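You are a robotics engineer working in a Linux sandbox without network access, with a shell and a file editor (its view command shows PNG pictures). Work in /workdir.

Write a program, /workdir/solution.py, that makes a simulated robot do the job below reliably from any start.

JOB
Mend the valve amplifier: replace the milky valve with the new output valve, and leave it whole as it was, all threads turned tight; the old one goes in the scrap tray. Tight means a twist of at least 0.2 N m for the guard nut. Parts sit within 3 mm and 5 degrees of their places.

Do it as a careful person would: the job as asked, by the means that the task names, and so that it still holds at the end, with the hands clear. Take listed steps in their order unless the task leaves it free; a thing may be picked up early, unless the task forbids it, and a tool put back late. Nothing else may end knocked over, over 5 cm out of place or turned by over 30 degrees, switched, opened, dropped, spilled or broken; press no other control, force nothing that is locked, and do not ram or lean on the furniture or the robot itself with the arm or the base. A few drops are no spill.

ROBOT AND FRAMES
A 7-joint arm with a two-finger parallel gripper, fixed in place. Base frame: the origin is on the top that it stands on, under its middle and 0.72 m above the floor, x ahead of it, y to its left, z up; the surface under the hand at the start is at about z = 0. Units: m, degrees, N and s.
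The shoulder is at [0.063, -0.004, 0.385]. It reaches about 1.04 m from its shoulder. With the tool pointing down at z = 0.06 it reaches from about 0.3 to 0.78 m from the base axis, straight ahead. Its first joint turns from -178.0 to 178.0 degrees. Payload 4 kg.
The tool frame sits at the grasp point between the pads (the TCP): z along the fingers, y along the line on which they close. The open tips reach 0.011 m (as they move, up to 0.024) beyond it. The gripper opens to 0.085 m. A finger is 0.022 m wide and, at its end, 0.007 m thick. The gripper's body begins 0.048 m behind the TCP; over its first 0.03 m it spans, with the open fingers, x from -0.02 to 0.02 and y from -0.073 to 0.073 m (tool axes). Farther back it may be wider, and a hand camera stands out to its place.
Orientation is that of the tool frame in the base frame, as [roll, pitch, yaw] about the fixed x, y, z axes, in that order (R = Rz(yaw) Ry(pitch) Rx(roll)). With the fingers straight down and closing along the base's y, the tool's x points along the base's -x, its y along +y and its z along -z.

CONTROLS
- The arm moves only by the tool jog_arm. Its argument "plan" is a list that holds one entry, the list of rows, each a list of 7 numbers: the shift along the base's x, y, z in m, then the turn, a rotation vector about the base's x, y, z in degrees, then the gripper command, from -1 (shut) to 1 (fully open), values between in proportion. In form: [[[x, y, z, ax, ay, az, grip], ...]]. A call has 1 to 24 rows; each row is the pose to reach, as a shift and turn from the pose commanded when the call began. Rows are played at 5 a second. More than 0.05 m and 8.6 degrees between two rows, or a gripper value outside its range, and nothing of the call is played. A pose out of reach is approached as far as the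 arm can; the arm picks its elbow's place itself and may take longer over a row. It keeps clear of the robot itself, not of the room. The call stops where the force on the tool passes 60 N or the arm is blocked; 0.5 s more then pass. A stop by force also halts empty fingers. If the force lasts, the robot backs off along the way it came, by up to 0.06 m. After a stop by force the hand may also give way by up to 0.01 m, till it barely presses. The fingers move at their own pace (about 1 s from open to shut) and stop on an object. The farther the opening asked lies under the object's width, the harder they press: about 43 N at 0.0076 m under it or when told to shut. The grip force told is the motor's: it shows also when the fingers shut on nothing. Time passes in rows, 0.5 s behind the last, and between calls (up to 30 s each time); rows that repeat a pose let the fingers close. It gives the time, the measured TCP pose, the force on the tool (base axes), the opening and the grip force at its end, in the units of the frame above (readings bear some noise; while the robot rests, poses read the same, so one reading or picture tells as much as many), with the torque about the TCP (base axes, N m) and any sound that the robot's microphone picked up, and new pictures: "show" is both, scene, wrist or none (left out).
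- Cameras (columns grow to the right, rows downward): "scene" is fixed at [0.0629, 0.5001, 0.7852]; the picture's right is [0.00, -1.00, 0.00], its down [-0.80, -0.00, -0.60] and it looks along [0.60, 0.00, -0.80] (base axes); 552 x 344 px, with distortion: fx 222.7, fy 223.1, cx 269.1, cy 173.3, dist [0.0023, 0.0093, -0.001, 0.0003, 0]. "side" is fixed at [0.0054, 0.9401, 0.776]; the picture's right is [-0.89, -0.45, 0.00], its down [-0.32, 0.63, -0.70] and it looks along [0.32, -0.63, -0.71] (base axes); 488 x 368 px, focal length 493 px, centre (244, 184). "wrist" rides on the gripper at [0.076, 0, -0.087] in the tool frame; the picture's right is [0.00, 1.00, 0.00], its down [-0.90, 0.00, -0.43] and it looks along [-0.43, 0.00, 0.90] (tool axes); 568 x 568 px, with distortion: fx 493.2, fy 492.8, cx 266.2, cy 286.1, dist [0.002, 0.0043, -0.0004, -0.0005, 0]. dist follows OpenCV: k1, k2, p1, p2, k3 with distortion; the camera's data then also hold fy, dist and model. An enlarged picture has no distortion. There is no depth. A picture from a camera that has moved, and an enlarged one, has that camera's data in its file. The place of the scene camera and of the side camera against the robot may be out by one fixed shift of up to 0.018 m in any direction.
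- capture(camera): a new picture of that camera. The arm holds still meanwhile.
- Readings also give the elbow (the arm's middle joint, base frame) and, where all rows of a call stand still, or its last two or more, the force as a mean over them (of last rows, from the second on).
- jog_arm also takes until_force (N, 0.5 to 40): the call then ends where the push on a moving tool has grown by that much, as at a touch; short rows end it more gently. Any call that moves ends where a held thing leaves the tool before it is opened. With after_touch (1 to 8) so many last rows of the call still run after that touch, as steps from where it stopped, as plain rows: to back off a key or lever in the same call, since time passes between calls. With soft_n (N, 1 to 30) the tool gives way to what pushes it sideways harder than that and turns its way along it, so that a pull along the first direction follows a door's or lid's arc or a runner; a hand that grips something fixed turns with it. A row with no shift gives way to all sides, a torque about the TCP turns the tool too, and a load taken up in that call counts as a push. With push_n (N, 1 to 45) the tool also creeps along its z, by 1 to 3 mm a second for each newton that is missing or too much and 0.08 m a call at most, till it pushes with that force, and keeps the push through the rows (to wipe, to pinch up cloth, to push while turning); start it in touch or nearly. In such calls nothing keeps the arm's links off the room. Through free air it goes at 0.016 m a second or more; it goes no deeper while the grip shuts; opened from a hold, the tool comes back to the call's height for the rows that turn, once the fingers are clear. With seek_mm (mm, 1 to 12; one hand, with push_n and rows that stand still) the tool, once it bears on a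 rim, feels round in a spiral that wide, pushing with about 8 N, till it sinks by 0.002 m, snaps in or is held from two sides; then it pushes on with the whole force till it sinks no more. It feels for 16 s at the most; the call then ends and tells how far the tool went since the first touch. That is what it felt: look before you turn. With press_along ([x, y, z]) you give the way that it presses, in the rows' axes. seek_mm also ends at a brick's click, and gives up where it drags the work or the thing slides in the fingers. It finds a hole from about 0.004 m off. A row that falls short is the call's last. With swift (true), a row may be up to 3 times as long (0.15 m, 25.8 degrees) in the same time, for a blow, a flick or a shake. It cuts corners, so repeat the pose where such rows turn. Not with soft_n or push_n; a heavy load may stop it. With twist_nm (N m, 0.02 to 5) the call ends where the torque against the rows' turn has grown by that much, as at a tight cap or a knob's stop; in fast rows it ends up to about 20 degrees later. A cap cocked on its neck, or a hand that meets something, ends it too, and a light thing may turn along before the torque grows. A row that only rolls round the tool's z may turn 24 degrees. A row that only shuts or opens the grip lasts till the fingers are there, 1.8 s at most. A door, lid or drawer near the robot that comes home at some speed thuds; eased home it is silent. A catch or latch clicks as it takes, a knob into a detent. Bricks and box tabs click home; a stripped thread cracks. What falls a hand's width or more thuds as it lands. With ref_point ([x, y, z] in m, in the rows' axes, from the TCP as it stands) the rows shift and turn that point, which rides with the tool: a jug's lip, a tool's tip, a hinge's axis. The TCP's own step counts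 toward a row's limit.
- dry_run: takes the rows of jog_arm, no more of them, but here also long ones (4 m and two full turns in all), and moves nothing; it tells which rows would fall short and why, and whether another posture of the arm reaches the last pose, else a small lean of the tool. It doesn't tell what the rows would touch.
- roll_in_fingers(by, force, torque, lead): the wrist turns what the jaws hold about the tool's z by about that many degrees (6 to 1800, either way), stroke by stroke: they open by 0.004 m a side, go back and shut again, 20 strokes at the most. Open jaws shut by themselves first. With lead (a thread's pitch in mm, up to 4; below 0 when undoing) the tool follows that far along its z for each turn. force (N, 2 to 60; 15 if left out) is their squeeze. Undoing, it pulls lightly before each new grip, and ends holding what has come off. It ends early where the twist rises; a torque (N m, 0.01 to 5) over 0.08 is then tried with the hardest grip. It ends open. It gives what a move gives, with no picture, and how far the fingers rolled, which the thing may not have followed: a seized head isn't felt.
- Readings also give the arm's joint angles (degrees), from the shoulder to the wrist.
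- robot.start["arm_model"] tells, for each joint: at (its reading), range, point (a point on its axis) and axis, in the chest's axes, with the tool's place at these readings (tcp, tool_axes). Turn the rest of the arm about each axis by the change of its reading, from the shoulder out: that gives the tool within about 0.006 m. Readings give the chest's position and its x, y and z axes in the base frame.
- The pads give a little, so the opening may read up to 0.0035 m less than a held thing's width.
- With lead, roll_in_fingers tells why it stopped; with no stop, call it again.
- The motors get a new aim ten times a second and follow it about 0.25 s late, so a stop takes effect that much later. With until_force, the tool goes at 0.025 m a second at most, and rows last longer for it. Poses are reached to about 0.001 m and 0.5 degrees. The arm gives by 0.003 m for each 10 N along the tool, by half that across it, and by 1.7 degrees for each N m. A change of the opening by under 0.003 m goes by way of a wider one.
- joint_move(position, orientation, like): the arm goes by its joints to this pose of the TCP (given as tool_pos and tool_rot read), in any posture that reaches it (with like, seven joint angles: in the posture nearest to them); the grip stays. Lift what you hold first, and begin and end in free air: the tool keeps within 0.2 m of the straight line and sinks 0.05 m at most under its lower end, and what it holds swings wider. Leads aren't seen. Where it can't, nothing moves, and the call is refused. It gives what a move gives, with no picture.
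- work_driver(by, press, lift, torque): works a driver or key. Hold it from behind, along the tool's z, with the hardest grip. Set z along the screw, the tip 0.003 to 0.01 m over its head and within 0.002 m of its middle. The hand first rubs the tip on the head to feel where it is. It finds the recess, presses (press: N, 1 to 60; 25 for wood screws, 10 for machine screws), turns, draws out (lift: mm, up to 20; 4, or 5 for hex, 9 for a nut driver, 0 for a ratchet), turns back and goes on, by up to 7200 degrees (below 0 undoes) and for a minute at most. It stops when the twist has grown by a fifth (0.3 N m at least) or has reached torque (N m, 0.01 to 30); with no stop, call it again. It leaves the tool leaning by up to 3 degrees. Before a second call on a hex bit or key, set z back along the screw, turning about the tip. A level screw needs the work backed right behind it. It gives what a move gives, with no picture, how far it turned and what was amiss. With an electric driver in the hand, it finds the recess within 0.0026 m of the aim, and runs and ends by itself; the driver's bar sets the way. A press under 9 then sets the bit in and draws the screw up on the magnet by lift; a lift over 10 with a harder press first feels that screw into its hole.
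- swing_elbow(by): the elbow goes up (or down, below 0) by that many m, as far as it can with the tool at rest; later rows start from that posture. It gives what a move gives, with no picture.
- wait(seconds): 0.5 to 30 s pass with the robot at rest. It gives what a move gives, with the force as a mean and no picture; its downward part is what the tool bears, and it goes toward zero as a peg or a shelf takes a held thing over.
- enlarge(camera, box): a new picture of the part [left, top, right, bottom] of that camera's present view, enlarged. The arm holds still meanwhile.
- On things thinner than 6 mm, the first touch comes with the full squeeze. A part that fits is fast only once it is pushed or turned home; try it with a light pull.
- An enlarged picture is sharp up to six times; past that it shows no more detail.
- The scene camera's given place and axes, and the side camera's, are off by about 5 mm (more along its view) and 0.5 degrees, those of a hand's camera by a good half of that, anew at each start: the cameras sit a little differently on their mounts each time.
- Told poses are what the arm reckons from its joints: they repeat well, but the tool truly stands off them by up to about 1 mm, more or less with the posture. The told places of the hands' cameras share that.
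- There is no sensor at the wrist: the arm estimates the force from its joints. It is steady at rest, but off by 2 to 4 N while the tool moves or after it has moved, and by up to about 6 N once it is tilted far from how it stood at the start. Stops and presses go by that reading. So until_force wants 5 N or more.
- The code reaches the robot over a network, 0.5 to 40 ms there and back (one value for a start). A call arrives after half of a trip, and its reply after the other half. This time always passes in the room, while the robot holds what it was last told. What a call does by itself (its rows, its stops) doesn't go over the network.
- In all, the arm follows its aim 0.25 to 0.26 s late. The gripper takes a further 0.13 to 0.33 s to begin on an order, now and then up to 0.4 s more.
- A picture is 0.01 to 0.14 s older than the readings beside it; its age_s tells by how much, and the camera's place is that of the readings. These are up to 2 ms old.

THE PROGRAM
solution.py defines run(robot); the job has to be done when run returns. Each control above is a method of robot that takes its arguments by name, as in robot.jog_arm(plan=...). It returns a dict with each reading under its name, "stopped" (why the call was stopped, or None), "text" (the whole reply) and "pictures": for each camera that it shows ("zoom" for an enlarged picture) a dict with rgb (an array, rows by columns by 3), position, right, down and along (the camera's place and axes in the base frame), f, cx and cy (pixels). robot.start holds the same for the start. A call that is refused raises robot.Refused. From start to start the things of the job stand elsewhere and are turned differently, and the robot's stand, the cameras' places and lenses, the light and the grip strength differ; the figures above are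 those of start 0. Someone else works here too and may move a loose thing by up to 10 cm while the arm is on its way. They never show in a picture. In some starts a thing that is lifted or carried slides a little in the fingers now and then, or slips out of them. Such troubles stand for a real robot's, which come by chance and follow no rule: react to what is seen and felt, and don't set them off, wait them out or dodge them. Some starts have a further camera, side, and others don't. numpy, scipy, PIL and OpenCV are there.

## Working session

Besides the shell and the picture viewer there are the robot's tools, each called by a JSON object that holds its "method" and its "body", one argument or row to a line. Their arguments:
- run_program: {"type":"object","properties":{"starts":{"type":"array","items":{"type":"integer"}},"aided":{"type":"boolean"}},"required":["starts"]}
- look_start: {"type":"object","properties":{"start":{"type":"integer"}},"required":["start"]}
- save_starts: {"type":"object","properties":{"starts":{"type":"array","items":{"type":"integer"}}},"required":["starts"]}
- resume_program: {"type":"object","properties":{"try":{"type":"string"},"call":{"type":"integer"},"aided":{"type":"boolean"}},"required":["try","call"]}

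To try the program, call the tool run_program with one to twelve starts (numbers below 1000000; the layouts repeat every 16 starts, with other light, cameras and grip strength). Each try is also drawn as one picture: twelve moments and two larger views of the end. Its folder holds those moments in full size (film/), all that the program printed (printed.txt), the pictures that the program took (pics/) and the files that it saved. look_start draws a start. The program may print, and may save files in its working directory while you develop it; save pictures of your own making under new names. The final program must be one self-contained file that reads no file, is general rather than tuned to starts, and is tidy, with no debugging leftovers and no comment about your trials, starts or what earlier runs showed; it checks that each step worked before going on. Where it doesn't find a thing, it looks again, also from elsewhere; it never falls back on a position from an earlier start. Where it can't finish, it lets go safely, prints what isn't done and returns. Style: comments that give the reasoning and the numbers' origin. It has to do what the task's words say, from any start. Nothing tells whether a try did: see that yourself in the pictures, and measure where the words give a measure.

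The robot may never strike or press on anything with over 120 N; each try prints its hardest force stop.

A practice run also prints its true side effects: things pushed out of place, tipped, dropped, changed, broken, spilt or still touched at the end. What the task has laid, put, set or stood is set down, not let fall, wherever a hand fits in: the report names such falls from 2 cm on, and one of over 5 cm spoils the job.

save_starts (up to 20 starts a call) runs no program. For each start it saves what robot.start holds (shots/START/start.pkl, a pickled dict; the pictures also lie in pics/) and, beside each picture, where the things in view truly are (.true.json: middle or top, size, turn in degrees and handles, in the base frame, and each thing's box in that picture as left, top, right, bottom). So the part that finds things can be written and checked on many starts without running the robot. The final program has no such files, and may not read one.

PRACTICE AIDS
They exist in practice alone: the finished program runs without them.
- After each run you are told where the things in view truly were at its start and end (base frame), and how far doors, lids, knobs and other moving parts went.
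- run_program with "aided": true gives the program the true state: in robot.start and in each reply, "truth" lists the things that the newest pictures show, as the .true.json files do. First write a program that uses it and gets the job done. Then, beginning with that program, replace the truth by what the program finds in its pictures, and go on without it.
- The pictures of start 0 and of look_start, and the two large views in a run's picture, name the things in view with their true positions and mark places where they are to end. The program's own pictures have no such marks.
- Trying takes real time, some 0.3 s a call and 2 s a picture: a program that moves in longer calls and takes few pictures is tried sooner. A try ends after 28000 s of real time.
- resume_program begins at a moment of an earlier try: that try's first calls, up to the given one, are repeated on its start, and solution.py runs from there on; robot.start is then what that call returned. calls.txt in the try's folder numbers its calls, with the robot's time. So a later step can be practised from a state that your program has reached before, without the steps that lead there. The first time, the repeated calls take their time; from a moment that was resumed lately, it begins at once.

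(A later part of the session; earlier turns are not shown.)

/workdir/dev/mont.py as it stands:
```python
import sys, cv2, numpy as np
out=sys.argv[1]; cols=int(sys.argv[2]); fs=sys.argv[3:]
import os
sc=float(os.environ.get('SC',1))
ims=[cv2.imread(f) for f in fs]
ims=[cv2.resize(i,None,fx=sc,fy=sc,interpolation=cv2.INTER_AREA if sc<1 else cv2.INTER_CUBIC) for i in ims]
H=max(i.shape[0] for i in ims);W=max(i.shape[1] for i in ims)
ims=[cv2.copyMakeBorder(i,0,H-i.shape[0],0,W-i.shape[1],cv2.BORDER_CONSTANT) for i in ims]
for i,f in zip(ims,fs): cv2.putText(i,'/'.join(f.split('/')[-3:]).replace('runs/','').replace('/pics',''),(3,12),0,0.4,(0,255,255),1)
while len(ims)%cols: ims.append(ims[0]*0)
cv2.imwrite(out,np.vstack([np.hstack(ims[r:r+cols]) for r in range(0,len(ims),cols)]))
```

```bash
cd /workdir/runs/006_start0; tail -5 calls.txt; python3 ../../dev/mont.py /tmp/m0.png 2 v0.png v1.png v2.png v3.png
cd /workdir; cat > dev/base.py <<'E'
import numpy as np, cv2, pickle, json
from scipy.spatial.transform import Rotation as Rot

def rot_of(rpy): return Rot.from_euler('xyz', rpy, degrees=True).as_matrix()
def rpy_of(R): return Rot.from_matrix(R).as_euler('xyz', degrees=True)
def rotv(v): return Rot.from_rotvec(v,degrees=True).as_matrix()
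def unit(v):
    v=np.asarray(v,float); return v/np.linalg.norm(v)
def frame(z, x):
    z=unit(z); x=unit(np.asarray(x,float)-z*np.dot(x,z)); return np.column_stack([x,np.cross(z,x),z])
Z=np.array([0,0,1.0])
CAM_P=np.array([0.076,0,-0.087]); CAM_A=np.array([-0.431,0,0.902])
class Arm:
    """p,R: commanded; mp,mR: measured"""
    def __init__(s, robot):
        s.r=robot; s.grip=1.0; s.take(robot.start); s.p=s.mp.copy(); s.R=s.mR.copy()
    def take(s,rep):
        s.rep=rep; s.mp=np.array(rep['tool_pos']); s.mR=rot_of(rep['tool_rot']); s.q=np.array(rep['joint angles']); return rep
    def sync(s): s.p=s.mp.copy(); s.R=s.mR.copy()
    def rows(s,rows,**kw):
        rep=s.take(s.r.jog_arm(plan=[rows],**kw))
        d=np.array(rows[-1][:3]); rv=np.array(rows[-1][3:6])
        if rep['stopped'] or 'out of reach' in rep['text']:
            print('STOP',rep['stopped'] or 'reach'); s.sync()
        else:
            s.p=s.p+d; s.R=rotv(rv)@s.R
        return rep
    def go(s,p=None,R=None,grip=None,step=0.045,turn=8.0,**kw):
        p=s.p if p is None else np.asarray(p,float); R=s.R if R is None else R
        if grip is not None: s.grip=grip
        while True:
            d=p-s.p; rv=Rot.from_matrix(R@s.R.T).as_rotvec(degrees=True)
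            n=max(1,int(np.ceil(max(np.linalg.norm(d)/step,np.linalg.norm(rv)/turn))))
            m=min(n,24)
            rep=s.rows([[*map(float,d*k/n),*map(float,rv*k/n),s.grip] for k in range(1,m+1)],**kw)
            if m==n or rep['stopped'] or 'out of reach' in rep['text']: return rep
    def jm(s,p,R,like=None):
        kw={} if like is None else dict(like=[float(x) for x in like])
        rep=s.take(s.r.joint_move(position=[float(x) for x in p],orientation=[float(x) for x in rpy_of(R)],**kw))
        s.p=np.array(p,float); s.R=R; return rep
    def look(s,target,dist,along,xdir):
        along=unit(along); up=unit(np.asarray(xdir,float)-along*np.dot(xdir,along))
        x=0.902*up-0.431*along; z=0.431*up+0.902*along
        R=frame(z,x); return np.asarray(target)-along*dist-R@CAM_P, R
    def snap(s,name,cam='wrist',box=None):
        if box is None:
            r=s.r.capture(camera=cam); pic=r['pictures'][cam]
        else:
            r=s.r.enlarge(camera=cam,box=[int(b) for b in box]); pic=r['pictures']['zoom']
        pic['tool_pos']=s.mp; pic['tool_R']=s.mR; pic['truth']=r.get('truth')
        pickle.dump(pic,open(name+'.pkl','wb'))
        cv2.imwrite(name+'.png',pic['rgb'][:,:,::-1]); return pic
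    def zoom(s,name,P,half=48):
        d=s.mR.T@(np.asarray(P)-s.mp)-CAM_P
        z=d@CAM_A; u=266.2+493.2*d[1]/z; v=286.1+492.8*(d@np.array([-0.902,0,-0.431]))/z
        u=np.clip(u,half,567-half); v=np.clip(v,half,567-half)
        return s.snap(name,box=[u-half,v-half,u+half,v+half])
def project(pic,P):
    d=np.asarray(P,float)-pic['position']; z=d@pic['along']
    return np.stack([pic['cx']+pic['f']*(d@pic['right'])/z, pic['cy']+pic.get('fy',pic['f'])*(d@pic['down'])/z],-1)
def truth(rep,name):
    return [x for x in rep['truth'] if x['name']==name]
def brief(r,tag=''):
    import re
    t=' '.join(l for l in r['text'].split('\n') if not l.startswith(('chest','elbow','joints allow','mean force')))
    for x,y in [('tool_',''),('ft_force','F'),('gripper_width','w'),('finger_force','g'),('joint angles','q'),('moment','M'),(': ',' '),(', ',',')]: t=t.replace(x,y)
    print(tag,'|',t)
def show(robot,names,cam='wrist'):
    r=robot.capture(camera=cam)
    for n in names: print('   T',n,[(t['centre'],t['yaw'],t['tilt'],t['foot_top_z']) for t in truth(r,n)])
    return r
def hold(a,grip,n=1):
    a.grip=grip
    return a.rows([[0,0,0,0,0,0,grip]]*n)
def G(w): return float(np.clip(w/0.0852*2-1,-1,1))
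def spin(a,deg,dz=0,pre=None,post=None,step=23.0,**kw):
    n=int(np.ceil(abs(deg)/step)); ax=-a.R[:,2]
    rows=[]
    if pre is not None: a.grip=pre; rows.append([0,0,0,0,0,0,pre])
    rows+=[[0,0,dz*k/n,*map(float,ax*deg*k/n),a.grip] for k in range(1,n+1)]
    if post is not None: a.grip=post; rows.append(rows[-1][:6]+[post])
    return a.rows(rows,**kw)
E
cat > dev/e5.py <<'E'
def run(robot):
    a=Arm(robot); a.grip=G(0.023)
    # lay the old valve in the tray, pins toward +v
    R1=frame(-Z,[0,-1,0])
    a.go([0.29,0.39,0.27],R1)
    R2=frame(-Z,[-1,0,0])
    brief(a.go([0.30,0.168,0.27],R2),'over tray')
    a.snap('t0')
    brief(a.go([0.30,0.168,0.11],R2),'low')
    brief(a.go([0.30,0.168,0.06],R2,until_force=6),'down')
    show(robot,['milky valve'])
    brief(hold(a,G(0.05)),'open')
    a.go([0.30,0.168,0.27],R2)
    show(robot,['milky valve'])
    S=np.array([0.29,0.39,0.078])
    p,R=a.look(S,0.24,[0.0,0.0,-1],[-1,0,0]); a.go(p,R,grip=1); a.snap('s0'); a.zoom('s1',S)
    p,R=a.look(S,0.24,[0.45,0.0,-1],[-1,0,0]); a.go(p,R); a.snap('s2'); a.zoom('s3',S)
    # new valve: look at the pins end on
    r=show(robot,['new output valve']); 
    c=np.array([0.353,0.618,0.025]); yaw=np.radians(-145)
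    a.go([0.3,0.5,0.3],R2)
    brief(a.go([0.33,0.6,0.17],R2)); pic=a.snap('n0'); a.zoom('n1',c,120)
    # spin tests
    a.go([0.29,0.39,0.3],R2)
    q=a.q.copy(); 
    brief(a.jm(a.p,R2,[53,30,0,90,0,60,140]),'jm')
    for st in (8,10,12,14):
        brief(spin(a,-st*24,step=st+0.01),f'spin{st}')
        brief(spin(a,st*24,step=st+0.01),f'spin{st}')
        brief(a.jm(a.p,R2,[53,30,0,90,0,60,140]),'jm')
    q=a.q.copy(); q[6]-=300
    brief(a.jm(a.p,rotv([0,0,-300])@R2,q),'jm300')
    q[6]+=300
    brief(a.jm(a.p,R2,q),'jm300')
E
cat dev/base.py dev/e5.py > solution.py
```

```text
94 239.7 s jog_arm
95 241.6 s jog_arm
96 241.6 s capture
97 241.7 s capture
98 241.8 s enlarge
```

View /tmp/m0.png

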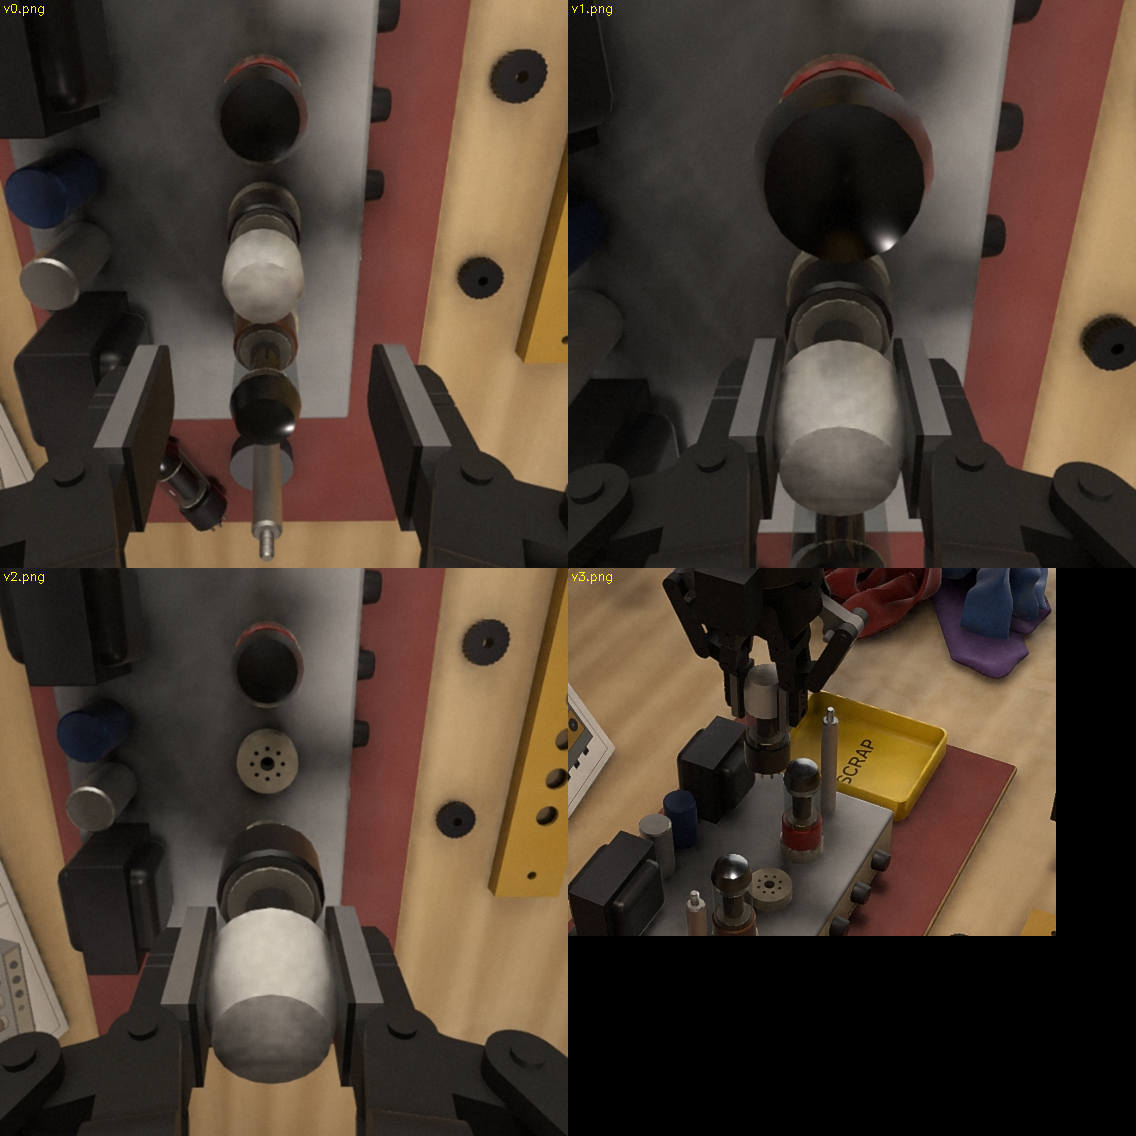

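{"method": "resume_program", "body": {
  "try": "runs/006_start0",
  "call": 95,
  "aided": true
}}

```text
start 0: the program ran to its end; ended at 346 s after 36 calls; force stops 0; side effects: none; picture: runs/007_start0/film.png
truly, at the start (base frame, m): valve guard middle [0.29, 0.39, 0.158], turned -90.0 degrees; rectifier valve middle [0.29, 0.446, 0.111], turned -90.0 degrees; new output valve middle [0.381, 0.635, 0.025], turned 28.0 degrees; red driver valve middle [0.29, 0.334, 0.111], turned -90.0 degrees; guard nut middle [0.29, 0.495, 0.172], turned -90.0 degrees; guard nut middle [0.29, 0.285, 0.172], turned -90.0 degrees; milky valve middle [0.29, 0.39, 0.111], turned -90.0 degrees; scrap tray inside top [0.315, 0.168, 0.013], turned -90.0 degrees; boom microphone middle [0.58, 0.08, 0.287], turned 90.0 degrees; valve amplifier middle [0.319, 0.39, 0.092], turned -90.0 degrees; amplifier leaflet middle [0.599, 0.465, 0.133], turned -82.0 degrees; red work board middle [0.315, 0.39, 0.013], turned -90.0 degrees; scrap tray middle [0.315, 0.168, 0.023], turned -90.0 degrees
truly, at the end (base frame, m): valve guard middle [0.086, 0.39, 0.008], turned -90.0 degrees; rectifier valve middle [0.29, 0.445, 0.111], turned -90.0 degrees; new output valve middle [0.353, 0.618, 0.025], turned -145.0 degrees; red driver valve middle [0.29, 0.333, 0.111], turned -90.0 degrees; guard nut middle [0.149, 0.451, 0.007], turned 67.0 degrees; guard nut middle [0.15, 0.329, 0.007], turned 144.0 degrees; milky valve middle [0.298, 0.167, 0.058], turned 180.0 degrees; scrap tray inside top [0.315, 0.168, 0.013], turned -90.0 degrees; valve amplifier middle [0.319, 0.39, 0.092], turned -90.0 degrees; red work board middle [0.315, 0.39, 0.013], turned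 -90.0 degrees; scrap tray middle [0.315, 0.168, 0.023], turned -90.0 degrees; amplifier leaflet middle [0.599, 0.465, 0.133], turned -82.0 degrees; boom microphone middle [0.58, 0.08, 0.287], turned 90.0 degrees
0,-0.8] M [0.18,-0.19,0.08] w 0.0852 g 0.2 q [52.8,65.1,-37.7,50.2,35.4,73.6,97.6]
jm | time 265.8 pos [0.2901,0.3898,0.2995] rot [-179.8,-0.2,-179.9] F [-1.5,-1.7,0.6] M [0.23,-0.13,0.08] w 0.0852 g 0.0 q [59.7,25.5,0.6,94.2,-0.3,60.6,121.2]
spin8 | time 271.1 pos [0.2902,0.3902,0.2998] rot [-179.8,-0.2,-12.1] F [-0.1,-1.2,1.0] M [0.08,-0.03,0.08] w 0.0852 g 0.2 q [90.7,30.2,47.5,95.9,-24.2,64.4,-48.6]
spin8 | time 276.4 pos [0.2896,0.3896,0.3] rot [-180.0,0.2,-179.9] F [1.3,-1.4,0.2] M [0.16,0.26,0.08] w 0.0852 g 0.1 q [60.0,25.1,0.8,94.7,-0.2,60.0,120.9]
jm | time 277.2 pos [0.2898,0.3898,0.3] rot [-180.0,0.2,179.9] F [1.0,-0.9,0.0] M [0.06,0.22,0.1] w 0.0852 g 0.2 q [60.0,25.2,0.8,94.6,-0.2,60.1,120.8]
spin10 | time 282.5 pos [0.29,0.3899,0.3004] rot [-179.8,-0.1,-60.3] F [-0.7,-0.2,-0.3] M [0.03,0.07,0.19] w 0.0852 g 0.1 q [97.6,34.8,60.9,96.0,-32.3,68.5,-89.1]
spin10 | time 288.1 pos [0.2904,0.3904,0.2999] rot [179.9,0.2,-179.9] F [-0.5,-0.5,1.0] M [-0.02,-0.05,0.15] w 0.0852 g 0.1 q [59.8,25.2,0.6,94.5,-0.2,60.1,121.0]
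jm | time 288.8 pos [0.2905,0.3902,0.2996] rot [179.9,0.1,180.0] F [-0.6,-0.9,0.9] M [0.03,-0.05,0.13] w 0.0852 g 0.1 q [59.8,25.3,0.7,94.5,-0.2,60.1,120.9]
spin12 | time 294.2 pos [0.2898,0.39,0.2993] rot [-179.9,-0.1,-108.3] F [-1.2,-0.5,-0.6] M [0.04,-0.05,0.25] w 0.0852 g 0.1 q [102.3,41.2,73.2,96.1,-40.8,74.4,-129.4]
spin12 | time 299.5 pos [0.2899,0.3903,0.2998] rot [-180.0,0.2,-179.8] F [-0.9,-1.6,0.2] M [0.17,-0.19,0.0] w 0.0852 g 0.1 q [59.9,25.2,0.7,94.5,-0.2,60.2,121.0]
jm | time 300.2 pos [0.2898,0.3903,0.2996] rot [-179.9,0.1,-180.0] F [-0.9,-1.1,-0.1] M [0.12,-0.2,-0.04] w 0.0852 g 0.1 q [60.1,25.3,0.9,94.5,-0.3,60.2,120.8]
spin14 | time 306.2 pos [0.29,0.3897,0.2999] rot [180.0,0.2,-156.1] F [-1.3,-0.5,-0.2] M [0.03,-0.19,0.06] w 0.0852 g 0.0 q [104.8,61.5,100.8,96.4,-60.4,96.2,-160.1]
spin14 | time 311.8 pos [0.2894,0.3907,0.2996] rot [-179.8,0.0,-179.8] F [0.2,-0.5,0.0] M [0.07,-0.03,-0.03] w 0.0852 g 0.1 q [29.0,33.9,-48.2,93.1,27.2,65.6,96.3]
jm | time 314.7 pos [0.2906,0.3905,0.3001] rot [-179.9,-0.2,179.9] F [-0.3,-0.8,0.2] M [0.0,-0.17,-0.01] w 0.0852 g 0.1 q [59.7,25.4,0.8,94.1,-0.5,60.6,121.1]
jm300 | time 330.2 pos [0.2901,0.3898,0.2997] rot [-179.8,0.1,-120.0] F [-0.9,-0.6,0.7] M [-0.07,-0.21,0.1] w 0.0852 g 0.2 q [66.1,25.2,9.7,94.8,-4.5,60.3,-175.1]
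jm300 | time 345.8 pos [0.2899,0.39,0.2998] rot [180.0,-0.1,179.8] F [-1.1,-0.2,0.5] M [-0.06,-0.24,0.02] w 0.0852 g 0.1 q [59.7,25.3,0.7,94.4,-0.5,60.3,121.0]
```

```bash
cd /workdir/runs/007_start0; head -12 printed.txt;  python3 ../../dev/mont.py /tmp/m0.png 3 s0.png s1.png s3.png t0.png n0.png n1.png
```

```text
over tray | time 245.8 pos [0.2991,0.1678,0.2694] rot [179.9,-0.3,179.7] F [0.1,-1.1,-0.3] M [0.05,0.2,0.17] w 0.0284 g 24.7 q [-13.4,18.4,-58.7,123.8,20.7,48.4,121.6]
low | time 247.3 pos [0.2997,0.1684,0.1096] rot [-179.9,-0.2,179.8] F [-0.7,-0.9,-0.6] M [0.06,0.02,0.21] w 0.0284 g 24.4 q [16.9,38.1,-24.0,134.6,56.2,17.5,88.6]
STOP stopped in row 2: the force on the tool changed by as much as was asked; the commanded pose now lies on the row's line, as far along as the tool got
down | time 249.2 pos [0.2995,0.1677,0.0868] rot [-179.9,-0.3,179.8] F [0.5,-0.4,1.8] M [0.06,0.19,0.13] w 0.0284 g 24.6 q [23.4,40.9,-15.2,135.3,62.7,11.1,82.5] stopped in row 2 the force on the tool changed by as much as was asked; the commanded pose now lies on the row's line,as far along as the tool got
   T milky valve [([0.298, 0.167, 0.057], 180.0, 0, [0.013, 0.102])]
open | time 250.6 pos [0.2995,0.1676,0.0867] rot [-179.9,-0.3,179.8] F [0.6,0.0,0.3] M [0.04,0.21,0.08] w 0.0504 g 0.1 q [23.4,40.9,-15.2,135.3,62.7,11.1,82.5]
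   T milky valve [([0.298, 0.167, 0.058], 180.0, 0, [0.013, 0.102])]
   T new output valve [([0.353, 0.618, 0.025], -145.0, 92, [0.001, 0.048])]
 | time 259.5 pos [0.3306,0.5997,0.1709] rot [-180.0,0.0,179.9] F [-1.6,-1.0,-0.8] M [0.18,-0.19,0.08] w 0.0852 g 0.2 q [52.8,65.1,-37.7,50.2,35.4,73.6,97.6]
jm | time 265.8 pos [0.2901,0.3898,0.2995] rot [-179.8,-0.2,-179.9] F [-1.5,-1.7,0.6] M [0.23,-0.13,0.08] w 0.0852 g 0.0 q [59.7,25.5,0.6,94.2,-0.3,60.6,121.2]
spin8 | time 271.1 pos [0.2902,0.3902,0.2998] rot [-179.8,-0.2,-12.1] F [-0.1,-1.2,1.0] M [0.08,-0.03,0.08] w 0.0852 g 0.2 q [90.7,30.2,47.5,95.9,-24.2,64.4,-48.6]
spin8 | time 276.4 pos [0.2896,0.3896,0.3] rot [-180.0,0.2,-179.9] F [1.3,-1.4,0.2] M [0.16,0.26,0.08] w 0.0852 g 0.1 q [60.0,25.1,0.8,94.7,-0.2,60.0,120.9]
```

View /tmp/m0.png

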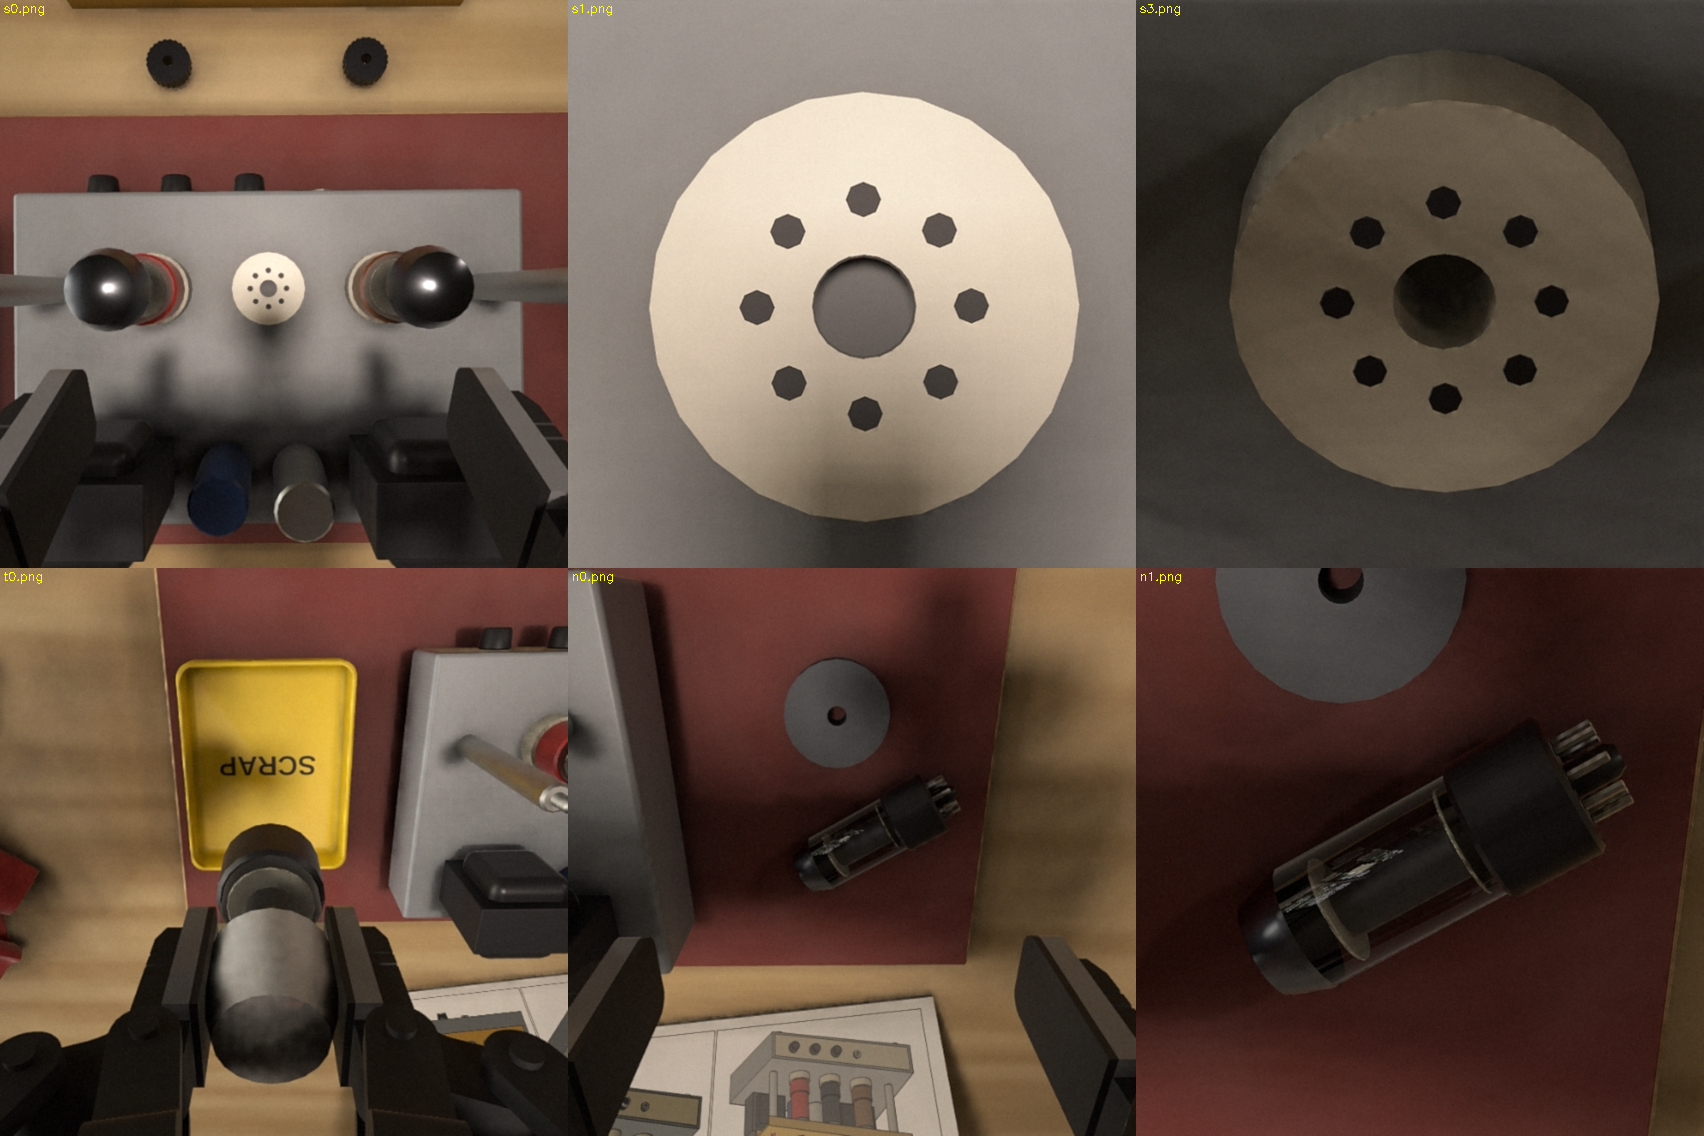

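```bash
cd /workdir; cat > dev/e6.py <<'E'
def run(robot):
    a=Arm(robot); a.grip=G(0.023)
    R1=frame(-Z,[0,-1,0])
    R=rotv([0,0,-22])@R1
    a.go([0.29,0.39,0.17],R)
    show(robot,['milky valve'])
    for i in range(2):
        brief(a.go([0.29,0.39,0.13],R,until_force=6),'down')
        show(robot,['milky valve'])
    for i in range(6):
        brief(a.go(a.p-[0,0,0.0015],R),'push')
        if a.rep['ft_force'][2]>25: break
    show(robot,['milky valve'])
    a.snap('in')
    brief(hold(a,G(0.05)),'open')
    show(robot,['milky valve'])
    a.go([0.29,0.39,0.14],R)
    brief(hold(a,-1),'shut')
    for i in range(3):
        brief(spin(a,5),'twist'); 
    show(robot,['milky valve'])
    for i in range(4):
        brief(a.go(a.p+[0,0,0.0015]),'pull')
    show(robot,['milky valve'])
E
cat dev/base.py dev/e6.py > solution.py
```

```text
(no output)
```

{"method": "resume_program", "body": {
  "try": "runs/006_start0",
  "call": 95,
  "aided": true
}}

```text
start 0: the program ran to its end; ended at 260 s after 27 calls; force stops 0; side effects: mend blown is still touched; picture: runs/008_start0/film.png
truly, at the start (base frame, m): valve guard middle [0.29, 0.39, 0.158], turned -90.0 degrees; rectifier valve middle [0.29, 0.446, 0.111], turned -90.0 degrees; new output valve middle [0.381, 0.635, 0.025], turned 28.0 degrees; red driver valve middle [0.29, 0.334, 0.111], turned -90.0 degrees; guard nut middle [0.29, 0.495, 0.172], turned -90.0 degrees; guard nut middle [0.29, 0.285, 0.172], turned -90.0 degrees; milky valve middle [0.29, 0.39, 0.111], turned -90.0 degrees; scrap tray inside top [0.315, 0.168, 0.013], turned -90.0 degrees; boom microphone middle [0.58, 0.08, 0.287], turned 90.0 degrees; valve amplifier middle [0.319, 0.39, 0.092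], turned -90.0 degrees; amplifier leaflet middle [0.599, 0.465, 0.133], turned -82.0 degrees; red work board middle [0.315, 0.39, 0.013], turned -90.0 degrees; scrap tray middle [0.315, 0.168, 0.023], turned -90.0 degrees
truly, at the end (base frame, m): valve guard middle [0.086, 0.39, 0.008], turned -90.0 degrees; rectifier valve middle [0.29, 0.446, 0.111], turned -90.0 degrees; new output valve middle [0.353, 0.618, 0.025], turned -145.0 degrees; red driver valve middle [0.29, 0.334, 0.111], turned -90.0 degrees; guard nut middle [0.149, 0.451, 0.007], turned 67.0 degrees; guard nut middle [0.15, 0.329, 0.007], turned 144.0 degrees; milky valve middle [0.289, 0.389, 0.111], turned -97.0 degrees; scrap tray inside top [0.315, 0.168, 0.013], turned -90.0 degrees; valve amplifier middle [0.319, 0.39, 0.092], turned -90.0 degrees; red work board middle [0.315, 0.39, 0.013], turned -90.0 degrees; scrap tray middle [0.315, 0.168, 0.023], turned -90.0 degrees; amplifier leaflet middle [0.599, 0.465, 0.133], turned -82.0 degrees; boom microphone middle [0.58, 0.08, 0.287], turned 90.0 degrees
0.12] w 0.0284 g 23.9 q [28.1,52.9,-52.2,103.1,53.2,52.5,142.6]
push | time 248.1 pos [0.2902,0.3902,0.1444] rot [-179.6,-0.1,-112.2] F [1.4,-2.1,9.5] M [-0.07,-0.09,0.14] w 0.0284 g 24.2 q [28.1,52.9,-52.2,103.1,53.2,52.6,142.6]
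push | time 248.9 pos [0.2902,0.3903,0.1441] rot [-179.5,-0.2,-112.2] F [1.5,-3.0,13.1] M [-0.12,-0.04,0.13] w 0.0284 g 23.6 q [28.2,53.0,-52.1,103.0,53.2,52.6,142.6]
push | time 249.6 pos [0.2899,0.3902,0.1415] rot [-179.5,-0.2,-112.2] F [1.5,-2.8,10.0] M [-0.06,-0.11,0.22] w 0.0284 g 24.2 q [28.3,53.2,-51.9,103.1,53.5,52.3,142.4]
push | time 250.3 pos [0.2903,0.3905,0.1404] rot [-179.6,-0.2,-112.2] F [2.2,-2.7,10.4] M [-0.17,0.08,0.11] w 0.0284 g 25.0 q [28.4,53.3,-51.8,103.1,53.6,52.2,142.4] heard snap
   T milky valve [([0.29, 0.39, 0.111], -113.0, 0, [0.066, 0.155])]
open | time 252.2 pos [0.2901,0.3905,0.1403] rot [-179.5,-0.2,-112.2] F [-0.3,0.3,0.8] M [-0.15,0.11,0.05] w 0.0504 g 0.2 q [28.4,53.3,-51.7,103.1,53.6,52.2,142.3]
   T milky valve [([0.29, 0.39, 0.111], -113.0, 0, [0.066, 0.155])]
shut | time 254.8 pos [0.2902,0.3904,0.1405] rot [-179.8,-0.4,-112.3] F [1.8,-1.0,1.6] M [-0.27,-0.08,0.01] w 0.0288 g 43.5 q [28.2,53.4,-51.9,102.9,53.3,52.4,142.7]
twist | time 255.5 pos [0.2897,0.3894,0.1407] rot [-179.7,0.2,-107.2] F [2.5,-0.6,1.1] M [-0.01,-0.2,0.06] w 0.0288 g 42.7 q [27.5,53.6,-52.9,103.7,54.8,52.2,146.5]
twist | time 256.2 pos [0.2898,0.3894,0.1406] rot [-179.8,0.1,-102.2] F [1.8,-1.0,-0.1] M [-0.02,-0.27,-0.07] w 0.0288 g 42.9 q [27.0,54.2,-54.0,103.5,55.5,53.1,151.0]
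twist | time 257.0 pos [0.2899,0.3894,0.1407] rot [-179.9,0.1,-97.4] F [3.1,-1.7,-0.3] M [0.08,-0.1,-0.07] w 0.0288 g 42.5 q [26.5,54.8,-55.0,103.5,56.2,53.8,155.3]
   T milky valve [([0.289, 0.389, 0.111], -98.0, 1, [0.066, 0.156])]
pull | time 257.8 pos [0.2899,0.3894,0.1407] rot [-179.9,0.1,-97.4] F [3.2,-1.1,-2.5] M [0.11,-0.11,-0.06] w 0.0288 g 43.0 q [26.5,54.8,-55.0,103.5,56.2,53.8,155.3]
pull | time 258.5 pos [0.29,0.3894,0.1407] rot [-179.9,0.1,-97.4] F [3.4,-0.5,-4.6] M [0.14,-0.15,-0.02] w 0.0288 g 43.1 q [26.5,54.8,-55.0,103.5,56.2,53.8,155.3]
pull | time 259.3 pos [0.2896,0.3893,0.1407] rot [-179.6,0.2,-97.0] F [2.5,0.1,-8.5] M [0.24,-0.29,-0.07] w 0.0288 g 43.4 q [26.6,54.7,-54.9,103.7,56.6,53.7,155.3]
pull | time 260.0 pos [0.2896,0.3895,0.1411] rot [-179.6,0.0,-97.0] F [3.1,0.1,-10.7] M [0.21,-0.39,-0.05] w 0.0288 g 42.8 q [26.7,54.7,-55.0,103.5,56.4,54.0,155.4]
   T milky valve [([0.289, 0.389, 0.111], -97.0, 1, [0.066, 0.156])]
```

```bash
cd /workdir; cat runs/008_start0/printed.txt; cat > dev/e7.py <<'E'
def run(robot):
    a=Arm(robot)
    for i in range(6):
        r=robot.capture(camera='scene')
        print(r['time'],[(t['centre'],t['yaw'],t['tilt'],t['foot_top_z']) for t in truth(r,'new output valve')])
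        robot.wait(seconds=15)
E
cat dev/base.py dev/e7.py > solution.py
```

```text
   T milky valve [([0.288, 0.389, 0.14], -112.0, 1, [0.096, 0.185])]
STOP stopped in row 1: the force on the tool changed by as much as was asked; the commanded pose now lies on the row's line, as far along as the tool got
down | time 244.7 pos [0.2907,0.3899,0.1445] rot [180.0,-0.1,-112.2] F [1.0,0.9,-4.0] M [0.03,0.06,0.16] w 0.0284 g 24.3 q [27.6,53.0,-52.4,103.1,53.0,52.4,143.1] stopped in row 1 the force on the tool changed by as much as was asked; the commanded pose now lies on the row's line,as far along as the tool got
   T milky valve [([0.29, 0.389, 0.115], -113.0, 0, [0.07, 0.159])]
STOP stopped in row 1: the force on the tool changed by as much as was asked; the commanded pose now lies on the row's line, as far along as the tool got
down | time 245.8 pos [0.2906,0.39,0.1445] rot [-179.9,-0.1,-112.2] F [0.9,-0.4,0.1] M [0.03,0.04,0.16] w 0.0284 g 23.6 q [27.8,53.0,-52.3,103.0,53.1,52.5,143.0] stopped in row 1 the force on the tool changed by as much as was asked; the commanded pose now lies on the row's line,as far along as the tool got
   T milky valve [([0.29, 0.389, 0.115], -113.0, 0, [0.07, 0.159])]
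push | time 246.6 pos [0.2904,0.3901,0.1445] rot [-179.7,-0.1,-112.2] F [2.0,-0.6,3.4] M [-0.01,-0.08,0.1] w 0.0284 g 24.7 q [27.9,52.9,-52.2,103.1,53.2,52.4,142.7]
push | time 247.4 pos [0.2903,0.3902,0.1444] rot [-179.6,-0.1,-112.2] F [1.9,-1.7,7.4] M [-0.03,-0.06,0.12] w 0.0284 g 23.9 q [28.1,52.9,-52.2,103.1,53.2,52.5,142.6]
push | time 248.1 pos [0.2902,0.3902,0.1444] rot [-179.6,-0.1,-112.2] F [1.4,-2.1,9.5] M [-0.07,-0.09,0.14] w 0.0284 g 24.2 q [28.1,52.9,-52.2,103.1,53.2,52.6,142.6]
push | time 248.9 pos [0.2902,0.3903,0.1441] rot [-179.5,-0.2,-112.2] F [1.5,-3.0,13.1] M [-0.12,-0.04,0.13] w 0.0284 g 23.6 q [28.2,53.0,-52.1,103.0,53.2,52.6,142.6]
push | time 249.6 pos [0.2899,0.3902,0.1415] rot [-179.5,-0.2,-112.2] F [1.5,-2.8,10.0] M [-0.06,-0.11,0.22] w 0.0284 g 24.2 q [28.3,53.2,-51.9,103.1,53.5,52.3,142.4]
push | time 250.3 pos [0.2903,0.3905,0.1404] rot [-179.6,-0.2,-112.2] F [2.2,-2.7,10.4] M [-0.17,0.08,0.11] w 0.0284 g 25.0 q [28.4,53.3,-51.8,103.1,53.6,52.2,142.4] heard snap
   T milky valve [([0.29, 0.39, 0.111], -113.0, 0, [0.066, 0.155])]
open | time 252.2 pos [0.2901,0.3905,0.1403] rot [-179.5,-0.2,-112.2] F [-0.3,0.3,0.8] M [-0.15,0.11,0.05] w 0.0504 g 0.2 q [28.4,53.3,-51.7,103.1,53.6,52.2,142.3]
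   T milky valve [([0.29, 0.39, 0.111], -113.0, 0, [0.066, 0.155])]
shut | time 254.8 pos [0.2902,0.3904,0.1405] rot [-179.8,-0.4,-112.3] F [1.8,-1.0,1.6] M [-0.27,-0.08,0.01] w 0.0288 g 43.5 q [28.2,53.4,-51.9,102.9,53.3,52.4,142.7]
twist | time 255.5 pos [0.2897,0.3894,0.1407] rot [-179.7,0.2,-107.2] F [2.5,-0.6,1.1] M [-0.01,-0.2,0.06] w 0.0288 g 42.7 q [27.5,53.6,-52.9,103.7,54.8,52.2,146.5]
twist | time 256.2 pos [0.2898,0.3894,0.1406] rot [-179.8,0.1,-102.2] F [1.8,-1.0,-0.1] M [-0.02,-0.27,-0.07] w 0.0288 g 42.9 q [27.0,54.2,-54.0,103.5,55.5,53.1,151.0]
twist | time 257.0 pos [0.2899,0.3894,0.1407] rot [-179.9,0.1,-97.4] F [3.1,-1.7,-0.3] M [0.08,-0.1,-0.07] w 0.0288 g 42.5 q [26.5,54.8,-55.0,103.5,56.2,53.8,155.3]
   T milky valve [([0.289, 0.389, 0.111], -98.0, 1, [0.066, 0.156])]
pull | time 257.8 pos [0.2899,0.3894,0.1407] rot [-179.9,0.1,-97.4] F [3.2,-1.1,-2.5] M [0.11,-0.11,-0.06] w 0.0288 g 43.0 q [26.5,54.8,-55.0,103.5,56.2,53.8,155.3]
pull | time 258.5 pos [0.29,0.3894,0.1407] rot [-179.9,0.1,-97.4] F [3.4,-0.5,-4.6] M [0.14,-0.15,-0.02] w 0.0288 g 43.1 q [26.5,54.8,-55.0,103.5,56.2,53.8,155.3]
pull | time 259.3 pos [0.2896,0.3893,0.1407] rot [-179.6,0.2,-97.0] F [2.5,0.1,-8.5] M [0.24,-0.29,-0.07] w 0.0288 g 43.4 q [26.6,54.7,-54.9,103.7,56.6,53.7,155.3]
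pull | time 260.0 pos [0.2896,0.3895,0.1411] rot [-179.6,0.0,-97.0] F [3.1,0.1,-10.7] M [0.21,-0.39,-0.05] w 0.0288 g 42.8 q [26.7,54.7,-55.0,103.5,56.4,54.0,155.4]
   T milky valve [([0.289, 0.389, 0.111], -97.0, 1, [0.066, 0.156])]
```

{"method": "run_program", "body": {
  "starts": [0,2,6,13],
  "aided": true
}}

```text
start 0: the program crashed; ended at 0 s after 1 calls; force stops 0; side effects: none; picture: runs/009_start0/film.png
truly, at the start (base frame, m): valve guard middle [0.29, 0.39, 0.158], turned -90.0 degrees; rectifier valve middle [0.29, 0.446, 0.111], turned -90.0 degrees; new output valve middle [0.381, 0.635, 0.025], turned 28.0 degrees; red driver valve middle [0.29, 0.334, 0.111], turned -90.0 degrees; guard nut middle [0.29, 0.495, 0.172], turned -90.0 degrees; guard nut middle [0.29, 0.285, 0.172], turned -90.0 degrees; milky valve middle [0.29, 0.39, 0.111], turned -90.0 degrees; scrap tray inside top [0.315, 0.168, 0.013], turned -90.0 degrees; boom microphone middle [0.58, 0.08, 0.287], turned 90.0 degrees; valve amplifier middle [0.319, 0.39, 0.092], turned -90.0 degrees; amplifier leaflet middle [0.599, 0.465, 0.133], turned -82.0 degrees; red work board middle [0.315, 0.39, 0.013], turned -90.0 degrees; scrap tray middle [0.315, 0.168, 0.023], turned -90.0 degrees
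truly, at the end (base frame, m): valve guard middle [0.29, 0.39, 0.158], turned -90.0 degrees; rectifier valve middle [0.29, 0.446, 0.111], turned -90.0 degrees; new output valve middle [0.381, 0.635, 0.025], turned 28.0 degrees; red driver valve middle [0.29, 0.334, 0.111], turned -90.0 degrees; guard nut middle [0.29, 0.495, 0.172], turned -90.0 degrees; guard nut middle [0.29, 0.285, 0.172], turned -90.0 degrees; milky valve middle [0.29, 0.39, 0.111], turned -90.0 degrees; scrap tray inside top [0.315, 0.168, 0.013], turned -90.0 degrees; boom microphone middle [0.58, 0.08, 0.287], turned 90.0 degrees; valve amplifier middle [0.319, 0.39, 0.092], turned -90.0 degrees; amplifier leaflet middle [0.599, 0.465, 0.133], turned -82.0 degrees; red work board middle [0.315, 0.39, 0.013], turned -90.0 degrees; scrap tray middle [0.315, 0.168, 0.023], turned -90.0 degrees
Traceback (most recent call last):
  File "solution.py", line 87, in run
    print(r['time'],[(t['centre'],t['yaw'],t['tilt'],t['foot_top_z']) for t in truth(r,'new output valve')])
          ~^^^^^^^^
KeyError: 'time'

start 2: the program crashed; ended at 0 s after 1 calls; force stops 0; side effects: none; picture: runs/009_start2/film.png
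truly, at the start (base frame, m): valve guard middle [0.481, 0.141, 0.158], turned -135.0 degrees; rectifier valve middle [0.52, 0.181, 0.111], turned -135.0 degrees; new output valve middle [0.716, 0.248, 0.024], turned 89.0 degrees; red driver valve middle [0.441, 0.102, 0.111], turned -135.0 degrees; guard nut middle [0.555, 0.216, 0.172], turned -135.0 degrees; guard nut middle [0.407, 0.067, 0.172], turned -135.0 degrees; milky valve middle [0.481, 0.141, 0.111], turned -135.0 degrees; scrap tray inside top [0.342, -0.033, 0.013], turned -135.0 degrees; valve amplifier middle [0.501, 0.121, 0.092], turned -135.0 degrees; red work board middle [0.499, 0.124, 0.013], turned -135.0 degrees; scrap tray middle [0.342, -0.033, 0.023], turned -135.0 degrees; boom microphone middle [0.467, -0.283, 0.287], turned 45.0 degrees
truly, at the end (base frame, m): valve guard middle [0.481, 0.141, 0.158], turned -135.0 degrees; rectifier valve middle [0.52, 0.181, 0.111], turned -135.0 degrees; new output valve middle [0.716, 0.248, 0.024], turned 89.0 degrees; red driver valve middle [0.441, 0.102, 0.111], turned -135.0 degrees; guard nut middle [0.555, 0.216, 0.172], turned -135.0 degrees; guard nut middle [0.407, 0.067, 0.172], turned -135.0 degrees; milky valve middle [0.481, 0.141, 0.111], turned -135.0 degrees; scrap tray inside top [0.342, -0.033, 0.013], turned -135.0 degrees; valve amplifier middle [0.501, 0.121, 0.092], turned -135.0 degrees; red work board middle [0.499, 0.124, 0.013], turned -135.0 degrees; scrap tray middle [0.342, -0.033, 0.023], turned -135.0 degrees; boom microphone middle [0.467, -0.283, 0.287], turned 45.0 degrees
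Traceback (most recent call last):
  File "solution.py", line 87, in run
    print(r['time'],[(t['centre'],t['yaw'],t['tilt'],t['foot_top_z']) for t in truth(r,'new output valve')])
          ~^^^^^^^^
KeyError: 'time'

start 6: the program crashed; ended at 0 s after 1 calls; force stops 0; side effects: none; picture: runs/009_start6/film.png
truly, at the start (base frame, m): valve guard middle [0.29, 0.49, 0.158], turned -90.0 degrees; rectifier valve middle [0.29, 0.546, 0.111], turned -90.0 degrees; new output valve middle [0.256, 0.769, 0.023], turned -9.0 degrees; red driver valve middle [0.29, 0.434, 0.111], turned -90.0 degrees; guard nut middle [0.29, 0.595, 0.172], turned -90.0 degrees; guard nut middle [0.29, 0.385, 0.172], turned -90.0 degrees; milky valve middle [0.29, 0.49, 0.111], turned -90.0 degrees; scrap tray inside top [0.315, 0.268, 0.013], turned -90.0 degrees
truly, at the end (base frame, m): valve guard middle [0.29, 0.49, 0.158], turned -90.0 degrees; rectifier valve middle [0.29, 0.546, 0.111], turned -90.0 degrees; new output valve middle [0.256, 0.769, 0.023], turned -9.0 degrees; red driver valve middle [0.29, 0.434, 0.111], turned -90.0 degrees; guard nut middle [0.29, 0.595, 0.172], turned -90.0 degrees; guard nut middle [0.29, 0.385, 0.172], turned -90.0 degrees; milky valve middle [0.29, 0.49, 0.111], turned -90.0 degrees; scrap tray inside top [0.315, 0.268, 0.013], turned -90.0 degrees
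Traceback (most recent call last):
  File "solution.py", line 87, in run
    print(r['time'],[(t['centre'],t['yaw'],t['tilt'],t['foot_top_z']) for t in truth(r,'new output valve')])
          ~^^^^^^^^
KeyError: 'time'

start 13: the program crashed; ended at 0 s after 1 calls; force stops 0; side effects: none; picture: runs/009_start13/film.png
truly, at the start (base frame, m): valve guard middle [0.446, 0.106, 0.158], turned -135.0 degrees; rectifier valve middle [0.485, 0.146, 0.111], turned -135.0 degrees; new output valve middle [0.669, 0.247, 0.025], turned 164.0 degrees; red driver valve middle [0.406, 0.066, 0.111], turned -135.0 degrees; guard nut middle [0.52, 0.18, 0.172], turned -135.0 degrees; guard nut middle [0.371, 0.032, 0.172], turned -135.0 degrees; milky valve middle [0.445, 0.106, 0.111], turned -135.0 degrees; scrap tray inside top [0.306, -0.069, 0.013], turned -135.0 degrees; boom microphone middle [0.431, -0.318, 0.287], turned 45.0 degrees; valve amplifier middle [0.466, 0.085, 0.092], turned -135.0 degrees; amplifier leaflet middle [0.646, -0.169, 0.133], turned -137.0 degrees; red work board middle [0.463, 0.088, 0.013], turned -135.0 degrees; scrap tray middle [0.306, -0.069, 0.023], turned -135.0 degrees
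truly, at the end (base frame, m): valve guard middle [0.446, 0.106, 0.158], turned -135.0 degrees; rectifier valve middle [0.485, 0.146, 0.111], turned -135.0 degrees; new output valve middle [0.669, 0.247, 0.025], turned 164.0 degrees; red driver valve middle [0.406, 0.066, 0.111], turned -135.0 degrees; guard nut middle [0.52, 0.18, 0.172], turned -135.0 degrees; guard nut middle [0.371, 0.032, 0.172], turned -135.0 degrees; milky valve middle [0.445, 0.106, 0.111], turned -135.0 degrees; scrap tray inside top [0.306, -0.069, 0.013], turned -135.0 degrees; boom microphone middle [0.431, -0.318, 0.287], turned 45.0 degrees; valve amplifier middle [0.466, 0.085, 0.092], turned -135.0 degrees; amplifier leaflet middle [0.646, -0.169, 0.133], turned -137.0 degrees; red work board middle [0.463, 0.088, 0.013], turned -135.0 degrees; scrap tray middle [0.306, -0.069, 0.023], turned -135.0 degrees
Traceback (most recent call last):
  File "solution.py", line 87, in run
    print(r['time'],[(t['centre'],t['yaw'],t['tilt'],t['foot_top_z']) for t in truth(r,'new output valve')])
          ~^^^^^^^^
KeyError: 'time'
```

```bash
cd /workdir; cat > dev/e7.py <<'E'
import time
def run(robot):
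    a=Arm(robot)
    for i in range(6):
        r=robot.capture(camera='scene')
        print(i*15,round(time.time()%10000),[(t['centre'],t['yaw'],t['tilt'],t['foot_top_z']) for t in truth(r,'new output valve')])
        robot.wait(seconds=15)
E
cat dev/base.py dev/e7.py > solution.py
```

```text
(no output)
```

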